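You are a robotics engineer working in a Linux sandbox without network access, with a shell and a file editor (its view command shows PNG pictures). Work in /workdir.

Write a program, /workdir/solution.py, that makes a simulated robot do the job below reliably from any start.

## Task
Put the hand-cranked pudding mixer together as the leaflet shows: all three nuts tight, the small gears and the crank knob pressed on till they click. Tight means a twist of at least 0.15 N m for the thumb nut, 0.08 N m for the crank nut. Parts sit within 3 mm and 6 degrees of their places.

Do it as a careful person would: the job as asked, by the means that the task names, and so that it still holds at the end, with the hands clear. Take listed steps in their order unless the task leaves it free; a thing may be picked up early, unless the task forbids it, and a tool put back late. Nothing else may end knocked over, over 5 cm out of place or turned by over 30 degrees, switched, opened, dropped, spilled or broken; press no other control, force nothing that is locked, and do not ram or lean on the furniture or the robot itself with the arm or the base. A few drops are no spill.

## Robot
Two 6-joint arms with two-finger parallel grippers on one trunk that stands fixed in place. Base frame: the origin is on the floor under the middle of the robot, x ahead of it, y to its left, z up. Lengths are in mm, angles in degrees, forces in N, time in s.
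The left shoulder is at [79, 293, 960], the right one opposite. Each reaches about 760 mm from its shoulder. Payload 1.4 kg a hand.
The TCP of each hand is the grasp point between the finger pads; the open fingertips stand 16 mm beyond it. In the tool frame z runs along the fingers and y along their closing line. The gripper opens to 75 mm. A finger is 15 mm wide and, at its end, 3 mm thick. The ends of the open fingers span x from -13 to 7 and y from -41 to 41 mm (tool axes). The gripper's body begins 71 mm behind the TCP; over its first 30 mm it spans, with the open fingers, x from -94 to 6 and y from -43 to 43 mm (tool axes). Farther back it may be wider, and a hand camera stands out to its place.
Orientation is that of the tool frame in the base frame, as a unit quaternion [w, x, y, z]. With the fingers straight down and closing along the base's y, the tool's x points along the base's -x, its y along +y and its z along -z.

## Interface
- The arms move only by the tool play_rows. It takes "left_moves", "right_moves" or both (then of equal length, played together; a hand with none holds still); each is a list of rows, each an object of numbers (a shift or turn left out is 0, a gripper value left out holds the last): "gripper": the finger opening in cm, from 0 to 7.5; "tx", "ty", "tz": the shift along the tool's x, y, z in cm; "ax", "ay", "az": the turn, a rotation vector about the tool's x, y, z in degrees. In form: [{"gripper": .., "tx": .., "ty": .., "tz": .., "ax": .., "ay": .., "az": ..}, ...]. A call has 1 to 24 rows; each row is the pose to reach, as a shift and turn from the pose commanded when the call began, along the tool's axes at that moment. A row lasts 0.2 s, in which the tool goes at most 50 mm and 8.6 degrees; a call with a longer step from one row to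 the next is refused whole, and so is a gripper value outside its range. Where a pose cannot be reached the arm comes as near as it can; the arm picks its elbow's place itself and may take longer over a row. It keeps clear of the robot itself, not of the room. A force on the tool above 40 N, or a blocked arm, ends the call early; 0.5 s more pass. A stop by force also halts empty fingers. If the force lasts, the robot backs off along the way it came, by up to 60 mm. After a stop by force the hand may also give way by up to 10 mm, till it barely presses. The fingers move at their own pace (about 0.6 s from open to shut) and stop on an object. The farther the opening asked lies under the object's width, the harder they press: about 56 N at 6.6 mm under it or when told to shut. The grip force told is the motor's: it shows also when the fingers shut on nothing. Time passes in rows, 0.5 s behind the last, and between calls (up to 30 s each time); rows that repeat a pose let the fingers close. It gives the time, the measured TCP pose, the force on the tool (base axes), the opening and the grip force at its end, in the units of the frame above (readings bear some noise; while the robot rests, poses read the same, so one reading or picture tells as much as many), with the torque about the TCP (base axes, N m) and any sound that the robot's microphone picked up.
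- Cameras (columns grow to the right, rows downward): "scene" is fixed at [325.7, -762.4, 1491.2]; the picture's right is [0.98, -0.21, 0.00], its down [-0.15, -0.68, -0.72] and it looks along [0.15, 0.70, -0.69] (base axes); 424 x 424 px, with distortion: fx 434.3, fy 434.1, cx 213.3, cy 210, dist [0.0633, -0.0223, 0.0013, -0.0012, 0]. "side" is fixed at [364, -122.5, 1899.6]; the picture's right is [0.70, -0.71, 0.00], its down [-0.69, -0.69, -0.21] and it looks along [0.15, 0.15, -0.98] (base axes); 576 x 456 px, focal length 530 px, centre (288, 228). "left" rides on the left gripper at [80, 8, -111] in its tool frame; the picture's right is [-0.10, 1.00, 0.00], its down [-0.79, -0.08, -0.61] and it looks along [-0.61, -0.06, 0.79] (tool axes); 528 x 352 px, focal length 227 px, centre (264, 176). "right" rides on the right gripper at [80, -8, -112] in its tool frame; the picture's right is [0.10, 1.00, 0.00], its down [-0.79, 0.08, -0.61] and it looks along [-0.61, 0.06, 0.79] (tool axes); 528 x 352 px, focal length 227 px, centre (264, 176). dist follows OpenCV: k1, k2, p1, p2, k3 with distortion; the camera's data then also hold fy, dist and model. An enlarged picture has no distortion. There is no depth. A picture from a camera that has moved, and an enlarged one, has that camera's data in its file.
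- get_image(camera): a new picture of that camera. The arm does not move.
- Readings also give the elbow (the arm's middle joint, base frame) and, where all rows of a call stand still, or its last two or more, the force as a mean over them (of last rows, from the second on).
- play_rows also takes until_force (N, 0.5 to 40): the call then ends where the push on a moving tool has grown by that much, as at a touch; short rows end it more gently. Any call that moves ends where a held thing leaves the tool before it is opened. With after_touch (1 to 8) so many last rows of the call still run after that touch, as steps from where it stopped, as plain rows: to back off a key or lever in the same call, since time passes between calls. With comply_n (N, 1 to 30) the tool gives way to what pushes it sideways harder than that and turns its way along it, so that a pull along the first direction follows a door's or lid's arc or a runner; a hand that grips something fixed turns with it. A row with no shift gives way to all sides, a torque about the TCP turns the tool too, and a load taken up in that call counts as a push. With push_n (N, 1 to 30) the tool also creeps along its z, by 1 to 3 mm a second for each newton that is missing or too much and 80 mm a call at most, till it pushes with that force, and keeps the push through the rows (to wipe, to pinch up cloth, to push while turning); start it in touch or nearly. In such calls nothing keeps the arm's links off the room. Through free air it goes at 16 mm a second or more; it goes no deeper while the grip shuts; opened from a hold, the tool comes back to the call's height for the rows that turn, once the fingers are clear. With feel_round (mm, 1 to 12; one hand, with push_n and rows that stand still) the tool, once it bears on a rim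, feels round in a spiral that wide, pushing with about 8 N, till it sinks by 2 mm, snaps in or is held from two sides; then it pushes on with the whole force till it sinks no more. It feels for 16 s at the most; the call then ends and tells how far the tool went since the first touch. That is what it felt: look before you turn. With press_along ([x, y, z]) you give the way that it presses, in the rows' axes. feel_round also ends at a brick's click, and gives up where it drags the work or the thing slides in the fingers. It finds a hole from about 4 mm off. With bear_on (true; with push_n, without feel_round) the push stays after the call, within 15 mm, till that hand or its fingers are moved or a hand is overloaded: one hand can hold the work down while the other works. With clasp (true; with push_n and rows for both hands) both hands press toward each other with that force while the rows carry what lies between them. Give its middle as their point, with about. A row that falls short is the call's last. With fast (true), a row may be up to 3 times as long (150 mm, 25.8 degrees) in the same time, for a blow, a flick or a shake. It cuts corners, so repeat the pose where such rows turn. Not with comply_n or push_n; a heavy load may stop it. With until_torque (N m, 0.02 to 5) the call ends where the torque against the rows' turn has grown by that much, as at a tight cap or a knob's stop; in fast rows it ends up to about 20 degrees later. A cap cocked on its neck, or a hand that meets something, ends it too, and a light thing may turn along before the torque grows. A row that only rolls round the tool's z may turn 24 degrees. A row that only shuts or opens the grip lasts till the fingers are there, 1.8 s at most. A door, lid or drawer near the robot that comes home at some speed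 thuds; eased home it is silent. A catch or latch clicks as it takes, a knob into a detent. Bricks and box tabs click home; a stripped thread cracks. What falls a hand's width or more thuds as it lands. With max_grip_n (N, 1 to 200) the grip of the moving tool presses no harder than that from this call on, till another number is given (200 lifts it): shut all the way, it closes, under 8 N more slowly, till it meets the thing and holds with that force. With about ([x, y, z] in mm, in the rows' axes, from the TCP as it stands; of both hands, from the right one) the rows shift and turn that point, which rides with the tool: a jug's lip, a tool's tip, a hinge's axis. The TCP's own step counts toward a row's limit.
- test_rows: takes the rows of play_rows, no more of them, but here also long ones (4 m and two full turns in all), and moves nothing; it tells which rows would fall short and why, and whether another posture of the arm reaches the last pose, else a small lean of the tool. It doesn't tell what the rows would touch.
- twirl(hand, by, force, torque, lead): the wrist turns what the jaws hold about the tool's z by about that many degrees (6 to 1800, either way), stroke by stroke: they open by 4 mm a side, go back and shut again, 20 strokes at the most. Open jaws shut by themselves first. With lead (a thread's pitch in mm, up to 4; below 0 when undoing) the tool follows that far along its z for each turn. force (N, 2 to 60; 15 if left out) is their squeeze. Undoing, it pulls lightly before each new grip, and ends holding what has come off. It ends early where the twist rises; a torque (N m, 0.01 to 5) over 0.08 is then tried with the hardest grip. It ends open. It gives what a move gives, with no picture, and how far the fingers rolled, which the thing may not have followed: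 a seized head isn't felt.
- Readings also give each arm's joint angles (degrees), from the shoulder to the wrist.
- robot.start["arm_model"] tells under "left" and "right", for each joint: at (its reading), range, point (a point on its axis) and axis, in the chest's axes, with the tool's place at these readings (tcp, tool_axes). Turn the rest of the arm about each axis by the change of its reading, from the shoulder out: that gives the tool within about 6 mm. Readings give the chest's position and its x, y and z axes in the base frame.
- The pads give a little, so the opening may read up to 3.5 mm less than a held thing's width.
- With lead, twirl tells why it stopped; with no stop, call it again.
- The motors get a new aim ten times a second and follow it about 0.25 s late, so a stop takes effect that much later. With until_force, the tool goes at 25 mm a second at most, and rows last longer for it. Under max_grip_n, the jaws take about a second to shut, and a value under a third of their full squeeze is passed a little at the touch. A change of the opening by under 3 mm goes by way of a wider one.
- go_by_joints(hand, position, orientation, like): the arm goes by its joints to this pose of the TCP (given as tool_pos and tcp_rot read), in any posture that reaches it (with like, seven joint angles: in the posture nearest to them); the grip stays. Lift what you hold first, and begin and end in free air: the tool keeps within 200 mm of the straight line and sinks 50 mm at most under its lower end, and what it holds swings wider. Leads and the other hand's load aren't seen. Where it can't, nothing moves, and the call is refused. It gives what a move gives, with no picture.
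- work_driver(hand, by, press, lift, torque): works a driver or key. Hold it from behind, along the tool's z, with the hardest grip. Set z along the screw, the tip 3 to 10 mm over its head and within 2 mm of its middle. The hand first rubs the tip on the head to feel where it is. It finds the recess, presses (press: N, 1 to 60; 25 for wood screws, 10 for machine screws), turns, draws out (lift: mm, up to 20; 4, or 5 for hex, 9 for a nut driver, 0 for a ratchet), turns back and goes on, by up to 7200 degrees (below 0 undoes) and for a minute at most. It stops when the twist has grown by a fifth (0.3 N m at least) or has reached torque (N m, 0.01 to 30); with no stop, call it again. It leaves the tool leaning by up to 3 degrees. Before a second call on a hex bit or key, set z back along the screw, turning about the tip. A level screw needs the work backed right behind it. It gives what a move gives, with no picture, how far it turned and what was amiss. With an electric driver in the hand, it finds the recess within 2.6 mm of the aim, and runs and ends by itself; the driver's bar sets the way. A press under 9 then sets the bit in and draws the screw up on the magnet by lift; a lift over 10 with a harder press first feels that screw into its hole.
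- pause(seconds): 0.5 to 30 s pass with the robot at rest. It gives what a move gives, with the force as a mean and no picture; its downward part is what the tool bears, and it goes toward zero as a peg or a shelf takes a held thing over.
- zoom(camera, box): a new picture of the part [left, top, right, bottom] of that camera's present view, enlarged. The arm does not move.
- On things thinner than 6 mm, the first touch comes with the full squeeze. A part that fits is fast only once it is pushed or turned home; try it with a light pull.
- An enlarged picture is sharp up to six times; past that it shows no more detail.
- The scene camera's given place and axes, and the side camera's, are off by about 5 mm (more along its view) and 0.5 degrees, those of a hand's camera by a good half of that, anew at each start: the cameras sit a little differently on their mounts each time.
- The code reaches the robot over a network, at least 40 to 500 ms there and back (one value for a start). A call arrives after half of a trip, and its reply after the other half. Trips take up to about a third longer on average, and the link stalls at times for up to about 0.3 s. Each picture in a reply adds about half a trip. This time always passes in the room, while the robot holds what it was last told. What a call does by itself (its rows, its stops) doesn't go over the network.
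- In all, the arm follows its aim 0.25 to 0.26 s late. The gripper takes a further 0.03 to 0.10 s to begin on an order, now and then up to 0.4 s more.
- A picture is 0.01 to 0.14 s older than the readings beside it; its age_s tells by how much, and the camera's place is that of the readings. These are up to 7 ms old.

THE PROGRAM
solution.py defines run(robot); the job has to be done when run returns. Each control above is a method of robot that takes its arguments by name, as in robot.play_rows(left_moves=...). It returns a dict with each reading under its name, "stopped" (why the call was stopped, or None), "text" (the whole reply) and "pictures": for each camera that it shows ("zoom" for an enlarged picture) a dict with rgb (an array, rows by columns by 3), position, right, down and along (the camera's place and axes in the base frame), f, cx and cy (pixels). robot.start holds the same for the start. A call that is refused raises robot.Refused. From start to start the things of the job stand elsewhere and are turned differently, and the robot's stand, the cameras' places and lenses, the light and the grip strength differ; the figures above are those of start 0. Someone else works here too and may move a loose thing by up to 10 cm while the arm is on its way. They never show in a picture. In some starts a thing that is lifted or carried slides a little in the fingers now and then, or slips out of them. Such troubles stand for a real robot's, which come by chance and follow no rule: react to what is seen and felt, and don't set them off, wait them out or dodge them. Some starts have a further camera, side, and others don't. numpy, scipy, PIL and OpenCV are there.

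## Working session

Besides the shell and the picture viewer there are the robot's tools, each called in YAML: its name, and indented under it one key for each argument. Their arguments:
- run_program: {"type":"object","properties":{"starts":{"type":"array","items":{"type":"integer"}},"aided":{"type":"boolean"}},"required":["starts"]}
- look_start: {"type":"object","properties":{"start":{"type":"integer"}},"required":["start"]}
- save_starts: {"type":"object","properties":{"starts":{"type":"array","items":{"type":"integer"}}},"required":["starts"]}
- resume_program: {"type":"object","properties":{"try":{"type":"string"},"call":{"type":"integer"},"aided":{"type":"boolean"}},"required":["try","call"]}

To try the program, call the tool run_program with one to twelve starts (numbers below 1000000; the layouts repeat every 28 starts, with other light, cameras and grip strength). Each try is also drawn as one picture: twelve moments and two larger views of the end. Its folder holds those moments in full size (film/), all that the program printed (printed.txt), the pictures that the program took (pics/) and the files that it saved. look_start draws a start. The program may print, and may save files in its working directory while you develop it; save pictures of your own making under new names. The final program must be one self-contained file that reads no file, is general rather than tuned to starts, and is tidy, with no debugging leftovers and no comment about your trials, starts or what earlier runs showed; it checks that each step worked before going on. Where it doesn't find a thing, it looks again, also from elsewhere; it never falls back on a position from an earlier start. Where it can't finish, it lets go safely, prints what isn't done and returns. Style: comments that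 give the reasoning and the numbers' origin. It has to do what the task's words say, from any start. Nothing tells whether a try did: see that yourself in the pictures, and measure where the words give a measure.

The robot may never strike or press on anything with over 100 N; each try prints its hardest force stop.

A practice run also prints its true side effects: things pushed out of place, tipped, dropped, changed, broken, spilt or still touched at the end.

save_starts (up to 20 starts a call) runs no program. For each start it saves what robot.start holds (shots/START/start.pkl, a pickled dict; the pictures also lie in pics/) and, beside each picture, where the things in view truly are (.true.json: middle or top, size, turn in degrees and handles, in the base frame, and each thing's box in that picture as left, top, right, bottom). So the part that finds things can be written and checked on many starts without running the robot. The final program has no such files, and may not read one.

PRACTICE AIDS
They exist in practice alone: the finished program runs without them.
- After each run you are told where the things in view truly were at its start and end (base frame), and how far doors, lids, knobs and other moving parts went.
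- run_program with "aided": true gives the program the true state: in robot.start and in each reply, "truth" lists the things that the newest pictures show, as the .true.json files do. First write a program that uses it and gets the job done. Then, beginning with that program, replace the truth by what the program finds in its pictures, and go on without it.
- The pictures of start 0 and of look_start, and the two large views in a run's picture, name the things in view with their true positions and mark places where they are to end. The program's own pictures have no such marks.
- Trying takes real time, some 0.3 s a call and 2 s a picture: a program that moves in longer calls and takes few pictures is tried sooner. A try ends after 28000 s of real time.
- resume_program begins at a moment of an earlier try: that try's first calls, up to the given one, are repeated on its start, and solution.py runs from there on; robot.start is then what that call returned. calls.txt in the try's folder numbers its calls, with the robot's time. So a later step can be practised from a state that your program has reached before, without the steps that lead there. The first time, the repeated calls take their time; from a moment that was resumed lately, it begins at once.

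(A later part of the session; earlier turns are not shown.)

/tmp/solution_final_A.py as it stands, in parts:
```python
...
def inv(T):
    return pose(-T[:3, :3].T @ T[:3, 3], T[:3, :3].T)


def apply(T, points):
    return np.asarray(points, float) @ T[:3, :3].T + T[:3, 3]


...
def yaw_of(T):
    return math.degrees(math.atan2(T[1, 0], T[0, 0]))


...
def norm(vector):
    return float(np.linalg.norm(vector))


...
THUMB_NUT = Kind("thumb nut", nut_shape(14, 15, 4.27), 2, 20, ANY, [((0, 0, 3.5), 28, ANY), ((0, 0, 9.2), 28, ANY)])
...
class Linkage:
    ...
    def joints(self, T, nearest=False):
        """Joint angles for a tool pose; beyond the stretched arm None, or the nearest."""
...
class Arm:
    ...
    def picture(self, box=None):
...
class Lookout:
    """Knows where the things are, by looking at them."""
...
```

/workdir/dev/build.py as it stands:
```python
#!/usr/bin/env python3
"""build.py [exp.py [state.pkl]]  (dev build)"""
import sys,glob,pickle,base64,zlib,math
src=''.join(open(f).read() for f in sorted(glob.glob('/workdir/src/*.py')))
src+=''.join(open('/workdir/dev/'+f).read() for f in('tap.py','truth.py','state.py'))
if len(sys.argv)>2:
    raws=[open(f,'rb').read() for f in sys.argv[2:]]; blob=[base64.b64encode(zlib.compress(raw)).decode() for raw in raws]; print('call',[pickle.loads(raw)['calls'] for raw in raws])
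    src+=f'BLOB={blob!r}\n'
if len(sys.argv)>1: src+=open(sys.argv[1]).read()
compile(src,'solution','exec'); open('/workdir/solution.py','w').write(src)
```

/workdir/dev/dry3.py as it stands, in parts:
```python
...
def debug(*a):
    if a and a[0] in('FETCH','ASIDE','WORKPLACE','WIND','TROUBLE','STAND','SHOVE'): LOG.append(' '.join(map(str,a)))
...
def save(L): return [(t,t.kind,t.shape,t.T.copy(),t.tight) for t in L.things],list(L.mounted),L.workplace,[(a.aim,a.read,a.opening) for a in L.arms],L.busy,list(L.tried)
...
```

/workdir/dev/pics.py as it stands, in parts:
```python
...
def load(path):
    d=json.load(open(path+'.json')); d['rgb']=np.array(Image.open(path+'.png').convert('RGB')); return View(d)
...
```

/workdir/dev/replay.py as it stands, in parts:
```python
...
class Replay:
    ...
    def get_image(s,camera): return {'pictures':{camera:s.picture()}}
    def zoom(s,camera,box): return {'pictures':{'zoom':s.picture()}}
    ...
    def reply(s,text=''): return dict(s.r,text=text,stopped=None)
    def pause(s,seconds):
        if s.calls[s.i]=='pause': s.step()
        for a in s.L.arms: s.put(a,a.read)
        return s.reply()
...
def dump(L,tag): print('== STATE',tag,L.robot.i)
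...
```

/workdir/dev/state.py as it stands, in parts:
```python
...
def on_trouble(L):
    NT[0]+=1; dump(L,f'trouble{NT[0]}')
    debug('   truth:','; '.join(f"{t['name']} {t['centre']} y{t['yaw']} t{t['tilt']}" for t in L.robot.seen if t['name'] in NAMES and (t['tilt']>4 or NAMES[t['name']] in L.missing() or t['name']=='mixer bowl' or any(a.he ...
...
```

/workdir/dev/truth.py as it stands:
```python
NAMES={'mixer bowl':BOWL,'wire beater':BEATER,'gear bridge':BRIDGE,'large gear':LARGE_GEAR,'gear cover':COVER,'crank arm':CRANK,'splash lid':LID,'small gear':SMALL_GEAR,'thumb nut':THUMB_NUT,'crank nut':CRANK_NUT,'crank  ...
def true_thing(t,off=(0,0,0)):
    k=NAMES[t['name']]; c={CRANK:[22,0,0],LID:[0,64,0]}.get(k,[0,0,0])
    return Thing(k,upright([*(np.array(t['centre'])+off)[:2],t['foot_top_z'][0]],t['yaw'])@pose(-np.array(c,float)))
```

View /tmp/v84.png

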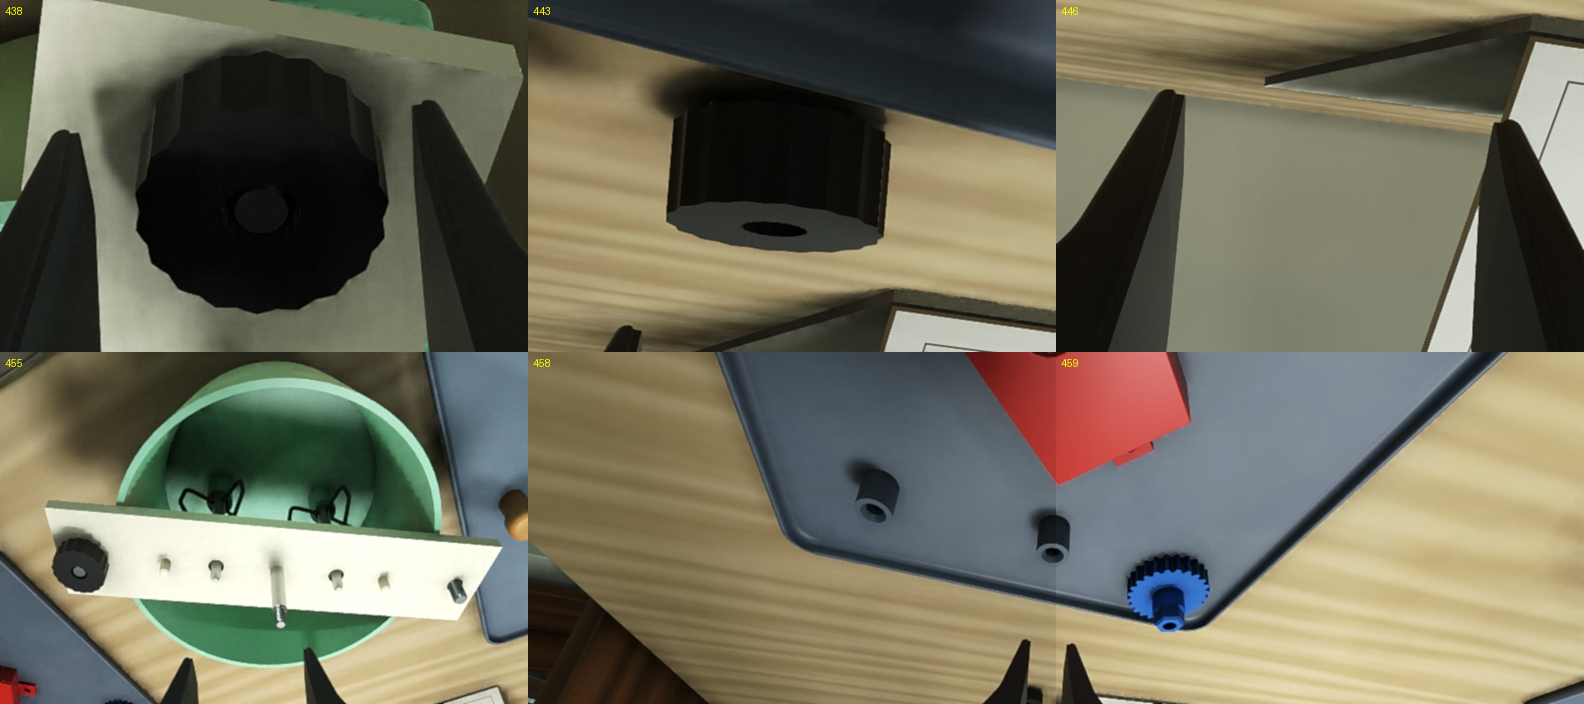

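```bash
cd /workdir && grep -n "def debug_survey" -A22 dev/*.py | head -50; for d in runs/047_start* runs/048_start*; do echo "$d $(grep -m1 -i 'missing' $d/debug.txt | cut -c1-150)"; done; grep -n -i "tube" runs/048_start66/debug.txt | head
```

```text
dev/state.py:77:def debug_survey(L): surveyed(L)
dev/state.py-78-def debug_trouble(L,t): debug("TROUBLE",t); on_trouble(L)
dev/state.py-79-def debug_dump(*a): dump(*a)
dev/state.py-80-def debug_end(L,left): debug("THE END",[s.kind.name for s in left]); final_truth(L)
dev/state.py-81-def debug_tap(r): return Tap(r)
dev/state.py-82-def _rays(self, pixels):
dev/state.py-83-    flat = (np.asarray(pixels, float) - self.centre) / self.f
dev/state.py-84-    return np.concatenate([flat, np.ones_like(flat[..., :1])], -1) @ self.T[:3, :3].T
dev/state.py-85-def _on_plane(self, pixels, z):
dev/state.py-86-    rays = self.rays(pixels)
dev/state.py-87-    return self.eye + rays * (z - self.eye[2]) / np.minimum(rays[..., 2:], -1e-3)
dev/state.py-88-View.rays,View.on_plane=_rays,_on_plane
dev/state.py-89-Arm.force=property(lambda s:np.array(s.reply.get(s.name+"_contact_force",0),float))
dev/state.py-90-_take=Arm.take
dev/state.py-91-def _take2(s,r): _take(s,r); s.reply=r
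dev/state.py-92-Arm.take=_take2
runs/047_start56 
runs/047_start57 
runs/047_start58 
runs/047_start59 
runs/047_start61 
runs/047_start62 
runs/047_start64 
runs/047_start65 
runs/048_start66 
runs/048_start67 
runs/048_start68 
runs/048_start69 
runs/048_start70 
runs/048_start71 
runs/048_start72 
runs/048_start73 
30:  seen holder tube 0.69 [ 531. -128.  724.] 0 
33:  seen holder tube 0.64 [ 530. -221.  724.] 0 
```

```bash
cd /workdir && ls dev; ls runs/048_start66 | head -40; cat dev/state.py; cat dev/tap.py
```

```text
armfit.py
ba.py
base0.py
build.py
collect.py
det.py
dry.py
dry2.sh
dry3.py
dryfall.py
e1.py
e2.py
e3.py
e4.py
e5.py
e6.py
e7.py
falls.py
final.py
finger0.py
fitpart.py
kin0.py
layouts.pkl
layouts.py
lib.py
lint.py
log.sh
mont.py
offline.py
orb.py
pics.py
probe1.py
replay.py
shapes0.py
shapes1.py
state.py
stats.py
sum3.sh
surv.py
tap.py
truth.py
x1.py
x2.py
x3.py
x4.py
x5.py
x6.py
calls.txt
debug.txt
film
film.png
pics
printed.txt
solution.py
state_beater0.pkl
state_beater1.pkl
state_bridge0.pkl
state_cover0.pkl
state_crankarm0.pkl
state_crankknob0.pkl
state_cranknut0.pkl
state_cranknut1t.pkl
state_largegear0.pkl
state_smallgear0.pkl
state_smallgear1.pkl
state_splashlid0.pkl
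state_splashlid1.pkl
state_surveyed.pkl
state_thumbnut0.pkl
state_thumbnut1.pkl
state_thumbnut1t.pkl
state_thumbnut2t.pkl
state_trouble1.pkl
import base64, zlib
class _KINDS(dict):
    def __missing__(s,n): return Fallen(s[n[0]],*n[1:]) if isinstance(n,tuple) else stances(s[n[:-1]])[int(n[-1])]
class _KN(dict):
    def __missing__(s,k): return (k.name,k.lean,float(Rotation.from_matrix(k.stance[:3,:3]).as_euler('ZYZ',degrees=True)[2]) if k.lean<180 else 0) if k.lean else k.name
KINDS=_KINDS({p.name:p for p in PARTS+(BOWL,TRAY,TUBE)}); KN=_KN()
def dump(L,tag):
    th=L.things
    d=dict(things=[(KN[t.kind],t.T,None,t.tight) for t in th],mounted=[th.index(t) for t in L.mounted],
        start={k:L.robot.start0[k] for k in('arm_model','chest position')},busy=L.arms.index(L.busy),tried=[(KN[k],T) for k,T in L.tried],
        arms=[dict({k:getattr(a,k) for k in('errors','aim','lag','tries','mount','told_mount','hold','read','opening')},held=th.index(a.held) if a.held in th else None,
                   grip=a.grip and dict(vars(a.grip),kind=KN[a.grip.kind])) for a in L.arms],
        attrs={k:v for k,v in vars(L).items() if isinstance(v,(int,float,bool,np.ndarray,np.floating))})
    n=len(L.robot.log)-1+L.robot.before
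    d['calls']=n; pickle.dump(d,open(f'state_{tag}.pkl','wb')); debug('== STATE',tag,'call',n,'t',round(time.time()-T0))
def load_state(L,d,live=False):
    L.things=[]
    for n,T,home,tight in d['things']:
        t=Thing(KINDS[n],pose(T[:3,3],Rotation.from_matrix(T[:3,:3]).as_matrix())); t.tight=tight; L.things.append(t)
    L.mounted=[L.things[i] for i in d['mounted']]; L.busy=L.arms[d['busy']]; L.tried=[(KINDS[n],T) for n,T in d['tried']]
    L.bowl=[t for t in L.things if t.kind is BOWL][0]; vars(L).update(d['attrs'])
    for a,s in zip(L.arms,d['arms']):
        vars(a).update({k:v for k,v in s.items() if not(live and k in('read','opening'))}); a.held=None if s['held'] is None else L.things[s['held']]; a.told_mounts=[a.told_mount]
        if s['grip']: a.grip=Grip.__new__(Grip); vars(a.grip).update(s['grip'],kind=KINDS[s['grip']['kind']])
    return L
def restore(cls,robot,blob):
    st=dict(robot._r.pause(seconds=0.5))
    d=min((pickle.loads(zlib.decompress(base64.b64decode(b))) for b in blob),key=lambda d:sum(norm(a['read'][:3,3]-st[n+'_tool_pos']) for a,n in zip(d['arms'],('left','right'))))
    st.update(d['start'])
    st['pictures']={n:robot._r.get_image(camera=n)['pictures'][n] for n in('left','right')}
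    robot.start=robot.start0=st; robot.before=d['calls']+3
    return load_state(cls(robot),d,True)
def truth_near(L,kind,seat):
    T=L.robot.seen; b=[t for t in T if t['name']=='mixer bowl']
    if not b: return None
    b=b[0]
    yaw=b['yaw']+np.clip(wrap(yaw_of(L.bowl.T)-b['yaw'],180),-.5,.5)+180*(abs(wrap(yaw_of(L.bowl.T)-b['yaw']))>90)
    B=inv(upright(np.array(b['centre'])-[0,0,56],yaw))
    c=[(gap(B@shifted(true_thing(t).T,(t['centre'][2]-t['size'][2]/2-t['foot_top_z'][0])*UP),seat),t) for t in T if NAMES.get(t['name']) is kind]
    if not c: return None
    g,t=min(c,key=lambda p:norm(p[0][:3]))
    return f"{g[:3].round(1)} y{round(g[5])} t{t['tilt']}"+(f" BOWLTILT {b['tilt']}" if b['tilt'] else '')
T0=time.time(); NT=[0]
def on_trouble(L):
    NT[0]+=1; dump(L,f'trouble{NT[0]}')
    debug('   truth:','; '.join(f"{t['name']} {t['centre']} y{t['yaw']} t{t['tilt']}" for t in L.robot.seen if t['name'] in NAMES and (t['tilt']>4 or NAMES[t['name']] in L.missing() or t['name']=='mixer bowl' or any(a.held and a.held.kind is NAMES[t['name']] for a in L.arms))))
def surveyed(L):
    dump(L,'surveyed')
    tr=[t for t in L.robot.every.values() if t['name'] in NAMES]; b=[t for t in tr if t['name']=='mixer bowl']
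    if b:
        off=L.bowl.T[:3,3]+56*UP-b[0]['centre']; tr=[true_thing(t,off) for t in tr]; out=[]
        for t in L.things:
            e=min([(round(norm((t.T-x.T)[:2,3])),round(wrap(yaw_of(t.T)-yaw_of(x.T),t.kind.period or 1e-6)*(t.kind.period>20))) for x in tr if x.kind is t.kind]+[(999,0)])
            if t.kind is not TUBE and (e[0]>4 or abs(e[1])>4): out.append(f'{t.kind.name} {e}')
        debug('SURVEY off:',out,'missing',[k.name for k in L.missing()])
def final_truth(L):
    if not L.robot.truth: return
    L.robot.get_image(camera='scene')
    for t in L.mounted: debug('FINAL',t.kind.name,truth_near(L,t.kind,inv(L.bowl.T)@t.T))
def from_truth(L):
    """skip the survey"""
    L.robot.get_image(camera='scene')
    tr=[t for t in L.robot.every.values() if t['name'] in NAMES]; b=[t for t in tr if t['name']=='mixer bowl'][0]
    off=L.bowl.T[:3,3]+56*UP-b['centre']
    for t in tr[::-1]:
        th=true_thing(t,off)
        if sum(x.kind is th.kind for x in L.things)<th.kind.count and not any(overlap(th,x) for x in L.things): L.things.append(th)
    for k in L.missing():
        if k.handles: debug('NOT IN TRUTH',k.name); k.count=sum(x.kind is k for x in L.things)
def truth_of(L,thing):
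    m=apply(thing.T,thing.kind.middle); c=[t for t in L.robot.seen if NAMES.get(t['name']) is thing.kind.part]
    if not c: return None
    t=min(c,key=lambda t:norm((m-t['centre'])[:2])); return f"at {m.round()} y{round(yaw_of(thing.T))} l{round(lean_of(thing.T))} true {t['centre']} y{t['yaw']} t{t['tilt']}"

def debug_if(c,*a):
    if c: debug(*a)
def debug_survey(L): surveyed(L)
def debug_trouble(L,t): debug("TROUBLE",t); on_trouble(L)
def debug_dump(*a): dump(*a)
def debug_end(L,left): debug("THE END",[s.kind.name for s in left]); final_truth(L)
def debug_tap(r): return Tap(r)
def _rays(self, pixels):
    flat = (np.asarray(pixels, float) - self.centre) / self.f
    return np.concatenate([flat, np.ones_like(flat[..., :1])], -1) @ self.T[:3, :3].T
def _on_plane(self, pixels, z):
    rays = self.rays(pixels)
    return self.eye + rays * (z - self.eye[2]) / np.minimum(rays[..., 2:], -1e-3)
View.rays,View.on_plane=_rays,_on_plane
Arm.force=property(lambda s:np.array(s.reply.get(s.name+"_contact_force",0),float))
_take=Arm.take
def _take2(s,r): _take(s,r); s.reply=r
Arm.take=_take2

import pickle, time
LIMIT=4500
np.set_printoptions(suppress=True, linewidth=200, precision=2)
def debug(*a):
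    with open('debug.txt','a') as f: print(*a,file=f)
class Tap:
    """records calls"""
    def __init__(s, robot):
        s._r = robot; s.start = s.start0 = robot.start; s.Refused = robot.Refused; s.log = [('start', {}, None)]; s.truth = robot.start.get('truth'); s.before=0
        s.seen=list(s.truth or []); s.pics=0; s.every={}
    def __getattr__(s, name):
        f = getattr(s._r, name)
        def g(**kw):
            if time.time()-T0>LIMIT: debug('OUT OF TIME'); raise SystemError('dev time limit')
            try: r = f(**kw)
            except s.Refused as e:
                debug('REFUSED',name,e); raise
            s.log.append((name, kw, None))
            extra=[l for l in r['text'].split('\n') if not any(k in l for k in('time:','_tool_pos','_tcp_rot','_contact_force','_moment','_grip_','_joint angles','_elbow','chest','joints allow','mean force','.png','age_s','the torque grew','stops so far'))]+([r['stopped']] if r.get('stopped') and 'limit' in r['stopped'] else [])
            if extra and name not in('get_image','zoom'): debug('   >>',len(s.log)-1+s.before,name,' | '.join(extra)[:400])
            if r.get('truth'):
                s.truth = r['truth']; names={t['name'] for t in s.truth}
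                s.seen=list(s.truth)+[t for t in s.seen if t['name'] not in names]
                for t in s.truth: s.every[t['name'],tuple(t['centre'][:2])]=t
            s.last=r
            return r
        return g
```

```bash
cd /workdir && cat > /tmp/tubes.py <<'E'
exec(open('/workdir/dev/pics.py').read())
for d in sorted(glob.glob('/workdir/runs/04[478]_start*')):
    f=d+'/state_beater0.pkl'
    if not os.path.exists(f): continue
    st=pickle.load(open(f,'rb'))
    tubes=[T for n,T,_,_ in st['things'] if n=='holder tube']; trays=[T for n,T,_,_ in st['things'] if n=='tray']
    out=[]
    for T in tubes:
        tr=min(trays,key=lambda A:norm((A-T)[:2,3])); out.append((apply(inv(tr),T[:3,3]).round().tolist(),(T-tr)[:2,3].round().tolist(),round(yaw_of(tr))))
    print(d[-11:],len(trays),len(tubes),out)
E
python3 dev/build.py >/dev/null; python3 /tmp/tubes.py; grep -n "tube" runs/048_start*/debug.txt | grep seen | cut -c1-100 | head -60
```

```text
047_start56 2 2 [([9.0, -88.0, 4.0], [88.0, 9.0], 90), ([-83.0, -88.0, 4.0], [88.0, -83.0], 90)]
047_start57 2 2 [([8.0, -94.0, 4.0], [94.0, 9.0], 90), ([-83.0, -96.0, 4.0], [96.0, -82.0], 90)]
047_start58 2 2 [([-84.0, -93.0, 4.0], [94.0, -83.0], 91), ([9.0, -92.0, 4.0], [92.0, 10.0], 91)]
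047_start59 2 2 [([-82.0, -88.0, 4.0], [88.0, -81.0], 90), ([11.0, -88.0, 4.0], [88.0, 11.0], 90)]
047_start61 2 2 [([14.0, -95.0, 4.0], [95.0, 14.0], 90), ([-80.0, -97.0, 4.0], [96.0, -81.0], 90)]
047_start62 2 2 [([9.0, -90.0, 4.0], [90.0, 9.0], 90), ([-83.0, -88.0, 4.0], [88.0, -83.0], 90)]
047_start64 2 2 [([11.0, -89.0, 4.0], [89.0, 11.0], 91), ([-82.0, -90.0, 4.0], [91.0, -81.0], 91)]
047_start65 2 2 [([7.0, -90.0, 4.0], [90.0, 7.0], 90), ([-83.0, -89.0, 4.0], [89.0, -83.0], 90)]
048_start66 2 2 [([15.0, -94.0, 4.0], [94.0, 15.0], 90), ([-78.0, -93.0, 4.0], [94.0, -78.0], 90)]
048_start67 2 2 [([8.0, -90.0, 4.0], [90.0, 8.0], 90), ([-83.0, -89.0, 4.0], [89.0, -82.0], 90)]
048_start68 2 2 [([-84.0, -91.0, 4.0], [91.0, -84.0], 89), ([9.0, -94.0, 4.0], [94.0, 8.0], 89)]
048_start69 2 2 [([11.0, -90.0, 4.0], [90.0, 11.0], 90), ([-83.0, -89.0, 4.0], [89.0, -83.0], 90)]
048_start70 2 2 [([10.0, -90.0, 4.0], [90.0, 10.0], 90), ([-82.0, -90.0, 4.0], [90.0, -82.0], 90)]
048_start71 2 2 [([10.0, -90.0, 4.0], [90.0, 11.0], 91), ([-83.0, -90.0, 4.0], [91.0, -82.0], 91)]
048_start72 2 2 [([9.0, -90.0, 4.0], [90.0, 8.0], 90), ([-83.0, -90.0, 4.0], [89.0, -83.0], 90)]
048_start73 2 2 [([-83.0, -91.0, 4.0], [91.0, -82.0], 90), ([10.0, -91.0, 4.0], [91.0, 10.0], 90)]
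runs/048_start66/debug.txt:30:  seen holder tube 0.69 [ 531. -128.  724.] 0 
runs/048_start66/debug.txt:33:  seen holder tube 0.64 [ 530. -221.  724.] 0 
runs/048_start67/debug.txt:35:  seen holder tube 0.64 [ 639. -236.  724.] 0 
runs/048_start67/debug.txt:36:  seen holder tube 0.63 [ 638. -327.  724.] 0 
runs/048_start68/debug.txt:31:  seen holder tube 0.7 [ 638. -339.  724.] 0 
runs/048_start68/debug.txt:32:  seen holder tube 0.69 [ 641. -246.  724.] 0 
runs/048_start69/debug.txt:28:  seen holder tube 0.77 [ 607. -281.  724.] 0 
runs/048_start69/debug.txt:33:  seen holder tube 0.7 [ 606. -375.  724.] 0 
runs/048_start70/debug.txt:32:  seen holder tube 0.73 [ 592. -133.  724.] 0 
runs/048_start70/debug.txt:35:  seen holder tube 0.64 [ 592. -225.  724.] 0 
runs/048_start71/debug.txt:31:  seen holder tube 0.7 [ 537. -230.  724.] 0 
runs/048_start71/debug.txt:33:  seen holder tube 0.67 [ 538. -323.  724.] 0 
runs/048_start72/debug.txt:25:  seen holder tube 0.82 [ 592. -245.  724.] 0 
runs/048_start72/debug.txt:29:  seen holder tube 0.76 [ 592. -337.  724.] 0 
runs/048_start73/debug.txt:33:  seen holder tube 0.64 [ 530. -327.  724.] 0 
runs/048_start73/debug.txt:36:  seen holder tube 0.58 [ 530. -235.  724.] 0 
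```

```bash
cd /workdir && sed -n '/def pick/,/def lift/p' src/80_hands.py; cat dev/build.py; cat > /tmp/second.py <<'E'
import glob,re
for f in sorted(glob.glob('/workdir/runs/04[4-8]_start*/debug.txt')):
    L=open(f).read().split('\n')
    for i,l in enumerate(L):
        if l.startswith('shut'):
            j=i-1
            while not L[j].startswith('look'): j-=1
            m=re.match(r'look (.*?) ([\d.]+) \[',L[j]); k=j
            while not L[k].startswith(('FETCH','ASIDE','RIGHT','TROUBLE')) and k>j-8: k-=1
            s=float(m.group(2))
            if s<0.5: print(f[14:26],L[k][:60],'|',L[j][:60],'|',l[:60],'|',L[i+1][:50])
E
python3 /tmp/second.py; cat runs/04[4-8]_start*/debug.txt | grep -c ^shut
```

```text
    def pick(self, thing, arm, grip):
        """Take a standing part. The hand keeps its planned heading where the part is round."""
        yaw = yaw_of(thing.T)

        def tool():
            spin = yaw - yaw_of(thing.T) if thing.kind.spins is ANY else 0
            return settled(thing.T) @ upright([0, 0, 0], spin) @ inv(grip.hold)

        def hover():
            T = hover_over(arm, tool(), grip.rise)
            if T is None:
                raise Trouble(f"the {thing.kind.name} is just out of reach in this grip")
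            return T

        self.tried.append((thing.kind, tool()))
        self.go(arm, hover(), grip.gape)
        arm.approach(hover())
        if not self.look_at(arm, thing, 10):
            self.lose(thing)
            raise Trouble(f"the {thing.kind.name} is not where it was")
        arm.approach(hover())
        arm.move(tool(), pace=8)
        debug("down", gap(arm.T, tool()))
        self.look_at(arm, thing, 3)
        for _ in range(2):
            miss = gap(arm.T, tool())
            if norm(miss[:2]) > 1.8 or abs(miss[2]) > 1.5:
                arm.play([nudged(arm.aim, -0.7 * miss)])
                debug("down", gap(arm.T, tool()))
        arm.play([arm.aim] * 2, 0)
        debug("shut", gap(arm.T, tool()), arm.opening, arm.reply[arm.name + "_grip_force"])
        if not grip.holds(arm.opening) or gap(arm.T, tool())[2] > 6:
            self.lose(thing)
            raise Trouble(f"the fingers did not get hold of the {thing.kind.name}")
        hold, handle = inv(arm.T) @ thing.T, thing.kind.handles[grip.handle][0]
        # The fingers have drawn the handle to the middle between them.
        arm.hold = shifted(hold, (apply(grip.hold, handle) - apply(hold, handle)) * [0, 1, 0])
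        arm.held, arm.grip = thing, grip
        self.lift(arm)
        self.check_hold(arm)
        self.sight_held(arm, arm.close_up(apply(arm.T @ arm.hold, thing.shape.corners), 12))

    def lift(self, arm):
#!/usr/bin/env python3
"""build.py [exp.py [state.pkl]]  (dev build)"""
import sys,glob,pickle,base64,zlib,math
src=''.join(open(f).read() for f in sorted(glob.glob('/workdir/src/*.py')))
src+=''.join(open('/workdir/dev/'+f).read() for f in('tap.py','truth.py','state.py'))
if len(sys.argv)>2:
    raws=[open(f,'rb').read() for f in sys.argv[2:]]; blob=[base64.b64encode(zlib.compress(raw)).decode() for raw in raws]; print('call',[pickle.loads(raw)['calls'] for raw in raws])
    src+=f'BLOB={blob!r}\n'
if len(sys.argv)>1: src+=open(sys.argv[1]).read()
compile(src,'solution','exec'); open('/workdir/solution.py','w').write(src)
321
```

```bash
cd /workdir && cat > /tmp/stop1.py <<'E'

def debug_trouble(L,t):
    debug("TROUBLE",t); on_trouble(L); raise SystemError("stop")
_look=Lookout.look_at
def _look2(s,arm,thing,radius=7.0):
    if thing.kind is THUMB_NUT and thing not in s.mounted:
        debug("   F",arm.force,arm.reply[arm.name+"_moment"],"T",arm.T[:3,3],"cam",(arm.T@arm.mount)[:3,3],"thing",thing.T[:3,3],"q",arm.linkage.joints(arm.read,True))
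        dump(s,f"look{len(s.robot.log)}"); arm.picture()
    return _look(s,arm,thing,radius)
Lookout.look_at=_look2
E
python3 dev/build.py /tmp/stop1.py
```

```text
(no output)
```

run_program:
  starts: [84]
  aided: true

```text
start 84: the program crashed; ended at 253 s after 169 calls; force stops 0; side effects: none; picture: runs/051_start84/film.png
truly, at the start (base frame, mm): mixer bowl middle [646.0, 94.0, 776.0], turned -92.0 degrees; wire beater middle [671.0, -197.0, 776.0], turned -117.0 degrees; wire beater middle [458.0, -96.0, 776.0], turned 52.0 degrees; gear bridge middle [445.0, 408.0, 751.0], turned -85.0 degrees; large gear middle [659.0, -105.0, 741.0], turned 22.0 degrees; gear cover middle [532.0, -217.0, 735.0], turned 47.0 degrees; crank arm middle [508.0, -391.0, 731.0], turned 119.0 degrees; splash lid middle [539.0, 448.0, 738.0], turned -85.0 degrees; splash lid middle [637.0, 457.0, 738.0], turned -85.0 degrees; small gear middle [419.0, 126.0, 728.0], turned 82.0 degrees; small gear middle [491.0, 91.0, 728.0], turned 157.0 degrees; thumb nut middle [404.0, -22.0, 727.0], turned 54.0 degrees; thumb nut middle [740.0, -190.0, 727.0], turned 170.0 degrees; crank nut middle [462.0, 227.0, 726.0], turned -29.0 degrees; crank knob middle [513.0, 164.0, 738.0], turned -24.0 degrees; grey lid tray middle [550.0, 417.0, 726.0], turned -85.0 degrees
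truly, at the end (base frame, mm): mixer bowl middle [646.0, 94.0, 776.0], turned -92.0 degrees; wire beater middle [671.0, -197.0, 776.0], turned -117.0 degrees; wire beater middle [458.0, -96.0, 776.0], turned 52.0 degrees; gear bridge middle [445.0, 408.0, 751.0], turned -85.0 degrees; large gear middle [659.0, -105.0, 741.0], turned 22.0 degrees; gear cover middle [532.0, -217.0, 735.0], turned 47.0 degrees; crank arm middle [508.0, -391.0, 731.0], turned 119.0 degrees; splash lid middle [539.0, 448.0, 738.0], turned -85.0 degrees; splash lid middle [637.0, 457.0, 738.0], turned -85.0 degrees; small gear middle [377.0, 276.0, 728.0], turned 96.0 degrees; small gear middle [376.0, 577.0, 728.0], turned -9.0 degrees; thumb nut middle [404.0, -22.0, 727.0], turned 54.0 degrees; thumb nut middle [740.0, -190.0, 727.0], turned 170.0 degrees; crank nut middle [378.0, 616.0, 726.0], turned 31.0 degrees; crank knob middle [539.0, 98.0, 738.0], turned -26.0 degrees; grey lid tray middle [550.0, 417.0, 726.0], turned -85.0 degrees
Trying again: the crank knob is not where it was.
Traceback (most recent call last):
  File "solution.py", line 2989, in persist
    return self.do(step)
           ~~~~~~~^^^^^^
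  File "solution.py", line 2931, in do
    self.bring_bowl()
    ~~~~~~~~~~~~~~~^^
  File "solution.py", line 2464, in bring_bowl
    self.set_aside(thing)
    ~~~~~~~~~~~~~~^^^^^^^
  File "solution.py", line 2331, in set_aside
    self.put_down(best.arm, self.take_for(thing, best))
                            ~~~~~~~~~~~~~^^^^^^^^^^^^^
  File "solution.py", line 2371, in take_for
    self.pick(thing, move.arm, move.grip)
    ~~~~~~~~~^^^^^^^^^^^^^^^^^^^^^^^^^^^^
  File "solution.py", line 2162, in pick
    raise Trouble(f"the {thing.kind.name} is not where it was")
<run_path>.Trouble: the crank knob is not where it was

During handling of the above exception, another exception occurred:

Traceback (most recent call last):
  File "solution.py", line 3005, in run
    fitter.persist(left[0])
    ~~~~~~~~~~~~~~^^^^^^^^^
  File "solution.py", line 2993, in persist
    debug_trouble(self, trouble)
    ~~~~~~~~~~~~~^^^^^^^^^^^^^^^
  File "solution.py", line 3142, in debug_trouble
    debug("TROUBLE",t); on_trouble(L); raise SystemError("stop")
                                       ^^^^^^^^^^^^^^^^^^^^^^^^^
SystemError: stop
```

```bash
cd /workdir && cat > solution.py <<'E'
def run(robot):
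    r=robot.start
    print({k:r[k] for k in r if k.startswith('right')})
    r=robot.pause(seconds=0.5)
    print(r['text'])
    r=robot.get_image(camera='right')
    print([ (t['name'],t['centre'],t.get('tilt')) for t in r.get('truth',[])])
    r=robot.get_image(camera='scene')
    print([ (t['name'],t['centre'],t.get('tilt')) for t in r.get('truth',[])])
    robot.zoom(camera='scene',box=[230,190,400,360])
    try:
        robot.get_image(camera='side')
    except robot.Refused as e: print(e)
E
grep -n "" runs/051_start84/debug.txt | sed -n '18,45p' | cut -c1-140
```

```text
18:[-5.65 -2.37 -0.3   0.03 -0.36 -0.   -0.21  0.25 -0.74 -2.17  2.    1.02  0.    0.03  0.    0.29  1.04 -0.    0.12  0.02  0.  ] [650.4  9
19:  seen tray 0.64 [548. 423. 720.] 95 
20:  seen tray 0.62 [ 550. -193.  720.] 90 
21:  seen splash lid 0.8 [477. 449. 724.] -84 
22:  seen bridge 0.77 [447. 414. 724.] 95 
23:  seen cover 0.76 [ 539. -214.  724.] 48 
24:  seen splash lid 0.75 [575. 458. 724.] -84 
25:  seen thumb nut 0.77 [408. -20. 720.] 5 
26:  seen beater 0.74 [464. -92. 724.] 52 
27:  seen holder tube 0.74 [ 645. -182.  724.] 0 
28:  seen crank nut 0.71 [464. 234. 720.] 1 
29:  seen crank knob 0.67 [518. 169. 720.] 0 
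30:  seen holder tube 0.64 [ 644. -275.  724.] 0 
31:  seen beater 0.64 [ 680. -194.  724.] 63 
32:  seen small gear 0.62 [422. 129. 720.] -8 
33:  seen small gear 0.62 [495.  95. 720.] 7 
34:  seen large gear 0.61 [ 665. -100.  724.] 22 
35:  seen crank arm 0.54 [ 526. -409.  720.] 120 
36:  seen thumb nut 0.51 [ 746. -185.  720.] 0 
37:  seen crank knob 0.39 [408.   2. 720.] 0 SPARE
38:EDGE 0 0 2.21 354.0005318943511 0.89
39:EDGE 0 1 1.35 -501.8685621499546 0.65
40:EDGE 1 1 1.85 696.5625095412745 1.25
41:== STATE surveyed call 114 t 181
42:SURVEY off: ['tray (6, 0)', 'beater (6, 0)', 'crank arm (6, 1)'] missing []
43:WORKPLACE 9.8 [650. 100. 720.] [460. 160. 720.] 59 ['crank nut', 'crank knob', 'small gear', 'small gear']
44:ASIDE small gear [422. 129. 720.] left 0 0 2.0 [380. 280. 720.] 7
45:look small gear 0.67 [ 0.04  0.51 -0.78  0.11  0.23  0.01]
```

resume_program:
  try: "050_start84"
  call: 445
  aided: true

```text
start 84: the program ran to its end; ended at 716 s after 5 calls; force stops 0; side effects: none; picture: runs/052_start84/film.png
truly, at the start (base frame, mm): mixer bowl middle [646.0, 94.0, 776.0], turned -92.0 degrees; wire beater middle [671.0, -197.0, 776.0], turned -117.0 degrees; wire beater middle [458.0, -96.0, 776.0], turned 52.0 degrees; gear bridge middle [445.0, 408.0, 751.0], turned -85.0 degrees; large gear middle [659.0, -105.0, 741.0], turned 22.0 degrees; gear cover middle [532.0, -217.0, 735.0], turned 47.0 degrees; crank arm middle [508.0, -391.0, 731.0], turned 119.0 degrees; splash lid middle [539.0, 448.0, 738.0], turned -85.0 degrees; splash lid middle [637.0, 457.0, 738.0], turned -85.0 degrees; small gear middle [419.0, 126.0, 728.0], turned 82.0 degrees; small gear middle [491.0, 91.0, 728.0], turned 157.0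 degrees; thumb nut middle [404.0, -22.0, 727.0], turned 54.0 degrees; thumb nut middle [740.0, -190.0, 727.0], turned 170.0 degrees; crank nut middle [462.0, 227.0, 726.0], turned -29.0 degrees; crank knob middle [513.0, 164.0, 738.0], turned -24.0 degrees; grey lid tray middle [550.0, 417.0, 726.0], turned -85.0 degrees
truly, at the end (base frame, mm): mixer bowl middle [474.0, 158.0, 776.0], turned -120.0 degrees; wire beater middle [492.0, 189.0, 779.0], turned -90.0 degrees; wire beater middle [456.0, 127.0, 779.0], turned 75.0 degrees; gear bridge middle [474.0, 158.0, 837.0], turned -120.0 degrees; large gear middle [659.0, -105.0, 741.0], turned 22.0 degrees; gear cover middle [532.0, -217.0, 735.0], turned 47.0 degrees; crank arm middle [508.0, -391.0, 731.0], turned 119.0 degrees; splash lid middle [539.0, 448.0, 738.0], turned -85.0 degrees; splash lid middle [637.0, 457.0, 738.0], turned -85.0 degrees; small gear middle [376.0, 277.0, 728.0], turned 96.0 degrees; small gear middle [376.0, 576.0, 728.0], turned -9.0 degrees; thumb nut middle [418.0, 62.0, 825.0], turned 59.0 degrees; thumb nut middle [740.0, -190.0, 727.0], turned 170.0 degrees; crank nut middle [377.0, 617.0, 726.0], turned 31.0 degrees; crank knob middle [556.0, 317.0, 742.0], turned 7.0 degrees; grey gear tray middle [548.0, -196.0, 732.0], turned -90.0 degrees
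[734.2, -192.9, 725.0], 'right_tcp_rot': [0.409, -0.181, 0.891, 0.073], 'right_contact_force': [4.1, 0.1, -2.2], 'right_moment': [0.06, 0.05, 0.01], 'right_grip_width': 34.6, 'right_grip_force': 0.2, 'right_joint angles': [7.1, 90.4, 0.0, 22.9, 18.5, 79.0, -10.9], 'right_elbow': [342.1, -264.9, 958.0], "right joints allow a turn about the tool's z of": [10.0, -100.0]}
time: 715.0
left_tool_pos: [205.7, 487.6, 991.1]
left_tcp_rot: [0.003, -0.443, 0.896, 0.007]
left_contact_force: [0.1, 1.1, 0.6]
left_mean force: [0.88, 0.95, 0.41]
left_moment: [0.01, 0.05, -0.01]
left_grip_width: 37.6
left_grip_force: 0.1
left_joint angles: [-51.9, 1.4, 0.0, 100.5, 77.4, 90.7, 0.7]
left_elbow: [76.0, 321.0, 1224.0]
right_tool_pos: [736.6, -192.6, 729.9]
right_tcp_rot: [0.415, -0.18, 0.889, 0.073]
right_contact_force: [4.7, 0.6, -2.5]
right_mean force: [4.73, 0.59, -1.97]
right_moment: [0.0, 0.07, -0.02]
right_grip_width: 34.6
right_grip_force: 0.1
right_joint angles: [7.1, 90.1, 0.0, 22.9, 18.1, 79.0, -10.9]
right_elbow: [341.9, -265.1, 959.9]
chest position: [0.0, 0.0, 960.2]
chest axes: [[1.0, 0.0, 0.0], [0.0, 1.0, 0.0], [0.0, 0.0, 1.0]]
[('mixer bowl', [474.0, 158.0, 776.0], 0), ('wire beater', [492.0, 189.0, 779.0], 0), ('wire beater', [456.0, 127.0, 779.0], 0), ('gear bridge', [474.0, 158.0, 837.0], 0), ('large gear', [659.0, -105.0, 741.0], 0), ('gear cover', [532.0, -217.0, 735.0], 0), ('crank arm', [508.0, -391.0, 731.0], 0), ('splash lid', [539.0, 448.0, 738.0], 0), ('splash lid', [637.0, 457.0, 738.0], 0), ('small gear', [376.0, 277.0, 728.0], 0), ('small gear', [376.0, 576.0, 728.0], 0), ('thumb nut', [418.0, 62.0, 825.0], 0), ('thumb nut', [740.0, -190.0, 727.0], 0), ('crank nut', [377.0, 617.0, 726.0], 0), ('crank knob', [556.0, 317.0, 742.0], 0), ('grey gear tray', [548.0, -196.0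, 732.0], 0)]
[('mixer bowl', [474.0, 158.0, 776.0], 0), ('wire beater', [492.0, 189.0, 779.0], 0), ('wire beater', [456.0, 127.0, 779.0], 0), ('gear bridge', [474.0, 158.0, 837.0], 0), ('large gear', [659.0, -105.0, 741.0], 0), ('gear cover', [532.0, -217.0, 735.0], 0), ('crank arm', [508.0, -391.0, 731.0], 0), ('splash lid', [539.0, 448.0, 738.0], 0), ('splash lid', [637.0, 457.0, 738.0], 0), ('small gear', [376.0, 277.0, 728.0], 0), ('small gear', [376.0, 576.0, 728.0], 0), ('thumb nut', [418.0, 62.0, 825.0], 0), ('thumb nut', [740.0, -190.0, 727.0], 0), ('crank nut', [377.0, 617.0, 726.0], 0), ('crank knob', [556.0, 317.0, 742.0], 0), ('grey gear tray', [548.0, -196.0, 732.0], 0)]
```

```bash
cd /workdir && cp /tmp/solution_final_A.py solution.py; ls runs/052_start84/pics; python3 - <<'E'
from PIL import Image
import glob
fs=sorted(glob.glob('/workdir/runs/052_start84/pics/*.png'))
fs=[f for f in fs if '/000_' not in f]
print(fs)
ims=[Image.open(f).convert('RGB') for f in fs]
W=Image.new('RGB',(1800,750)); x=0
for im,f in zip(ims,fs):
    if 'scene' in f: continue
    s=2 if 'right' in f else 1.7
    im=im.resize((int(im.width*s),int(im.height*s)),Image.LANCZOS); W.paste(im,(x,0)); x+=im.width
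W.save('/tmp/v.png')
E
```

```text
496_right.json
496_right.png
497_scene.json
497_scene.png
498_zoom.json
498_zoom.png
499_side.json
499_side.png
['/workdir/runs/052_start84/pics/496_right.png', '/workdir/runs/052_start84/pics/497_scene.png', '/workdir/runs/052_start84/pics/498_zoom.png', '/workdir/runs/052_start84/pics/499_side.png']
```

View /tmp/v.png

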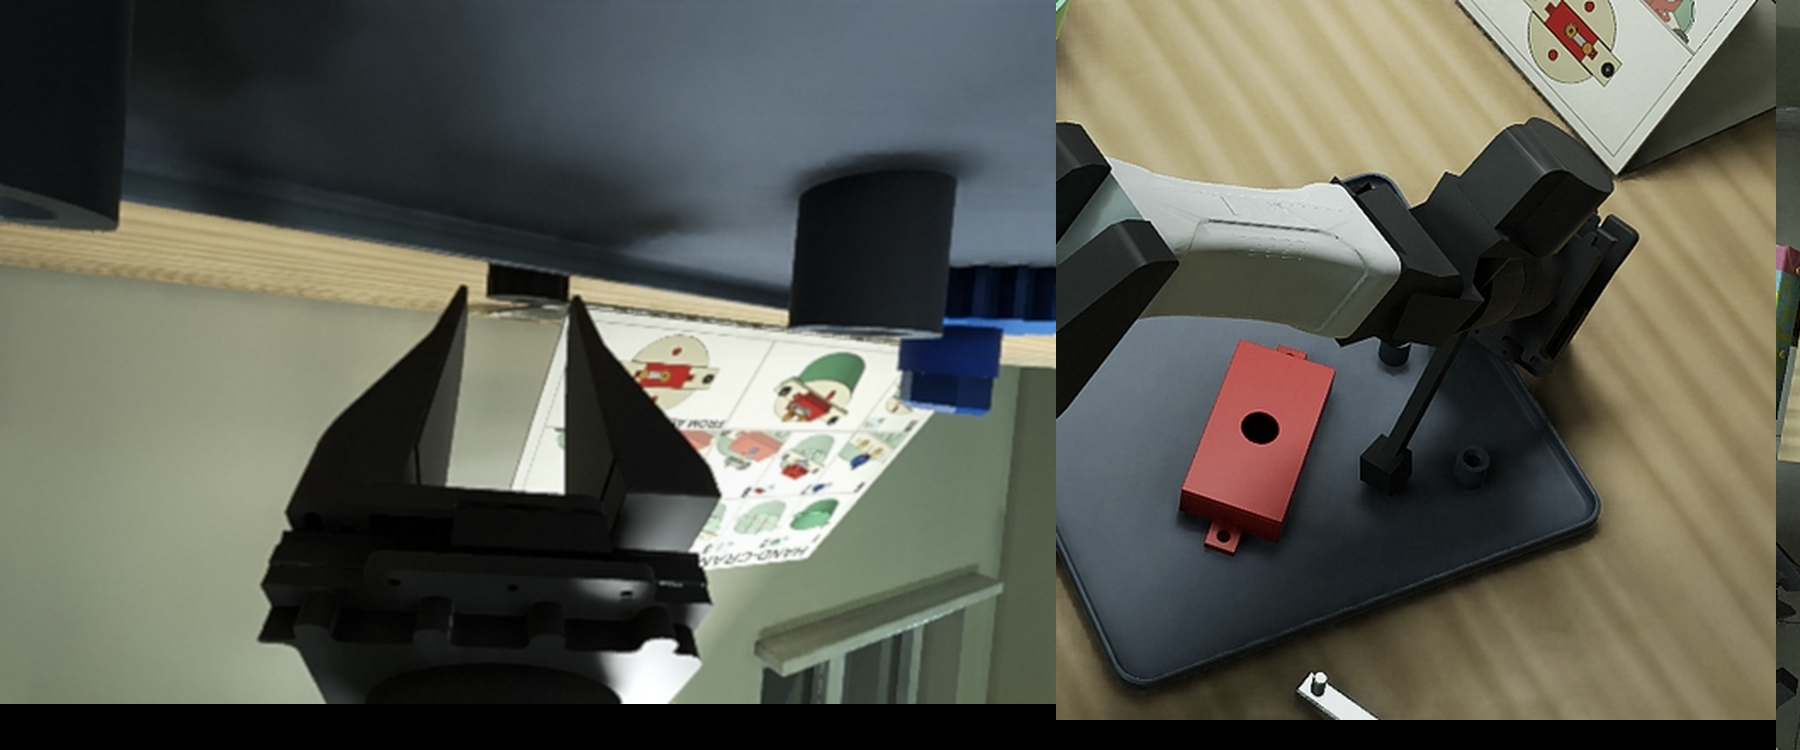

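```bash
cd /workdir && cat runs/050_start84/pics/494_zoom.json | tr -d ' \n'; echo; cat runs/050_start84/pics/491_zoom.json | tr -d ' \n'; cat > solution.py <<'E'
def run(robot):
    for k in range(8):
        r=robot.zoom(camera='right',box=[176,90,352,207])
        p=r['pictures']['zoom']
        print(k,r.get('time'),p['position'],p['along'],p.get('age_s'))
E
```

```text
{"position":[609.2,-252.5,736.6],"right":[-0.4392,0.8942,-0.0862],"down":[0.0248,0.1079,0.9939],"along":[0.898,0.4344,-0.0695],"f":1355.9,"cx":305.8,"cy":292.3,"age_s":0.129}
{"position":[612.4,-250.7,764.7],"right":[-0.4333,0.8959,-0.098],"down":[-0.0088,0.1045,0.9944],"along":[0.9012,0.4317,-0.0374],"f":1194.0,"cx":269.3,"cy":504.4,"age_s":0.124}
```

resume_program:
  try: "050_start84"
  call: 445
  aided: true

```text
start 84: the program ran to its end; ended at 715 s after 8 calls; force stops 0; side effects: none; picture: runs/053_start84/film.png
truly, at the start (base frame, mm): mixer bowl middle [646.0, 94.0, 776.0], turned -92.0 degrees; wire beater middle [671.0, -197.0, 776.0], turned -117.0 degrees; wire beater middle [458.0, -96.0, 776.0], turned 52.0 degrees; gear bridge middle [445.0, 408.0, 751.0], turned -85.0 degrees; large gear middle [659.0, -105.0, 741.0], turned 22.0 degrees; gear cover middle [532.0, -217.0, 735.0], turned 47.0 degrees; crank arm middle [508.0, -391.0, 731.0], turned 119.0 degrees; splash lid middle [539.0, 448.0, 738.0], turned -85.0 degrees; splash lid middle [637.0, 457.0, 738.0], turned -85.0 degrees; small gear middle [419.0, 126.0, 728.0], turned 82.0 degrees; small gear middle [491.0, 91.0, 728.0], turned 157.0 degrees; thumb nut middle [404.0, -22.0, 727.0], turned 54.0 degrees; thumb nut middle [740.0, -190.0, 727.0], turned 170.0 degrees; crank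 nut middle [462.0, 227.0, 726.0], turned -29.0 degrees; crank knob middle [513.0, 164.0, 738.0], turned -24.0 degrees; grey lid tray middle [550.0, 417.0, 726.0], turned -85.0 degrees
truly, at the end (base frame, mm): mixer bowl middle [474.0, 158.0, 776.0], turned -120.0 degrees; gear bridge middle [474.0, 158.0, 837.0], turned -120.0 degrees; large gear middle [659.0, -105.0, 741.0], turned 22.0 degrees; gear cover middle [532.0, -217.0, 735.0], turned 47.0 degrees; crank arm middle [508.0, -391.0, 731.0], turned 119.0 degrees; splash lid middle [539.0, 448.0, 738.0], turned -85.0 degrees; splash lid middle [637.0, 457.0, 738.0], turned -85.0 degrees; small gear middle [376.0, 277.0, 728.0], turned 96.0 degrees; small gear middle [376.0, 576.0, 728.0], turned -9.0 degrees; thumb nut middle [418.0, 62.0, 825.0], turned 59.0 degrees; thumb nut middle [740.0, -190.0, 727.0], turned 170.0 degrees; crank nut middle [377.0, 617.0, 726.0], turned 31.0 degrees; crank knob middle [556.0, 317.0, 742.0], turned 7.0 degrees; grey gear tray middle [548.0, -196.0, 732.0], turned -90.0 degrees; mixer leaflet middle [909.0, 105.0, 853.0], turned -84.0 degrees; grey lid tray middle [550.0, 417.0, 726.0], turned -85.0 degrees
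0 None [ 609.2 -252.4  736.5] [ 0.8978  0.4347 -0.0695] 0.119
1 None [ 610.9 -252.   739.1] [ 0.8984  0.4346 -0.0622] 0.108
2 None [ 613.6 -252.   740.9] [ 0.8992  0.4347 -0.0485] 0.111
3 None [ 613.7 -252.   740.8] [ 0.8992  0.4347 -0.0481] 0.11
4 None [ 613.8 -252.   740.9] [ 0.8993  0.4347 -0.0474] 0.13
5 None [ 613.8 -252.   740.8] [ 0.8992  0.4347 -0.0475] 0.109
6 None [ 613.9 -252.   740.8] [ 0.8992  0.4348 -0.0472] 0.132
7 None [ 612.9 -252.2  739.8] [ 0.8989  0.4351 -0.0512] 0.111
```

```bash
cd /workdir && cp /tmp/solution_final_A.py solution.py; python3 - <<'E'
from PIL import Image,ImageDraw
import glob
fs=sorted(glob.glob('/workdir/runs/053_start84/pics/*_zoom.png'))
W=Image.new('RGB',(440*4,294*2))
for i,f in enumerate(fs):
    im=Image.open(f).convert('RGB').resize((440,294)); ImageDraw.Draw(im).text((5,5),str(i),fill='yellow'); W.paste(im,(i%4*440,i//4*294))
W.save('/tmp/v.png')
E
```

```text
(no output)
```

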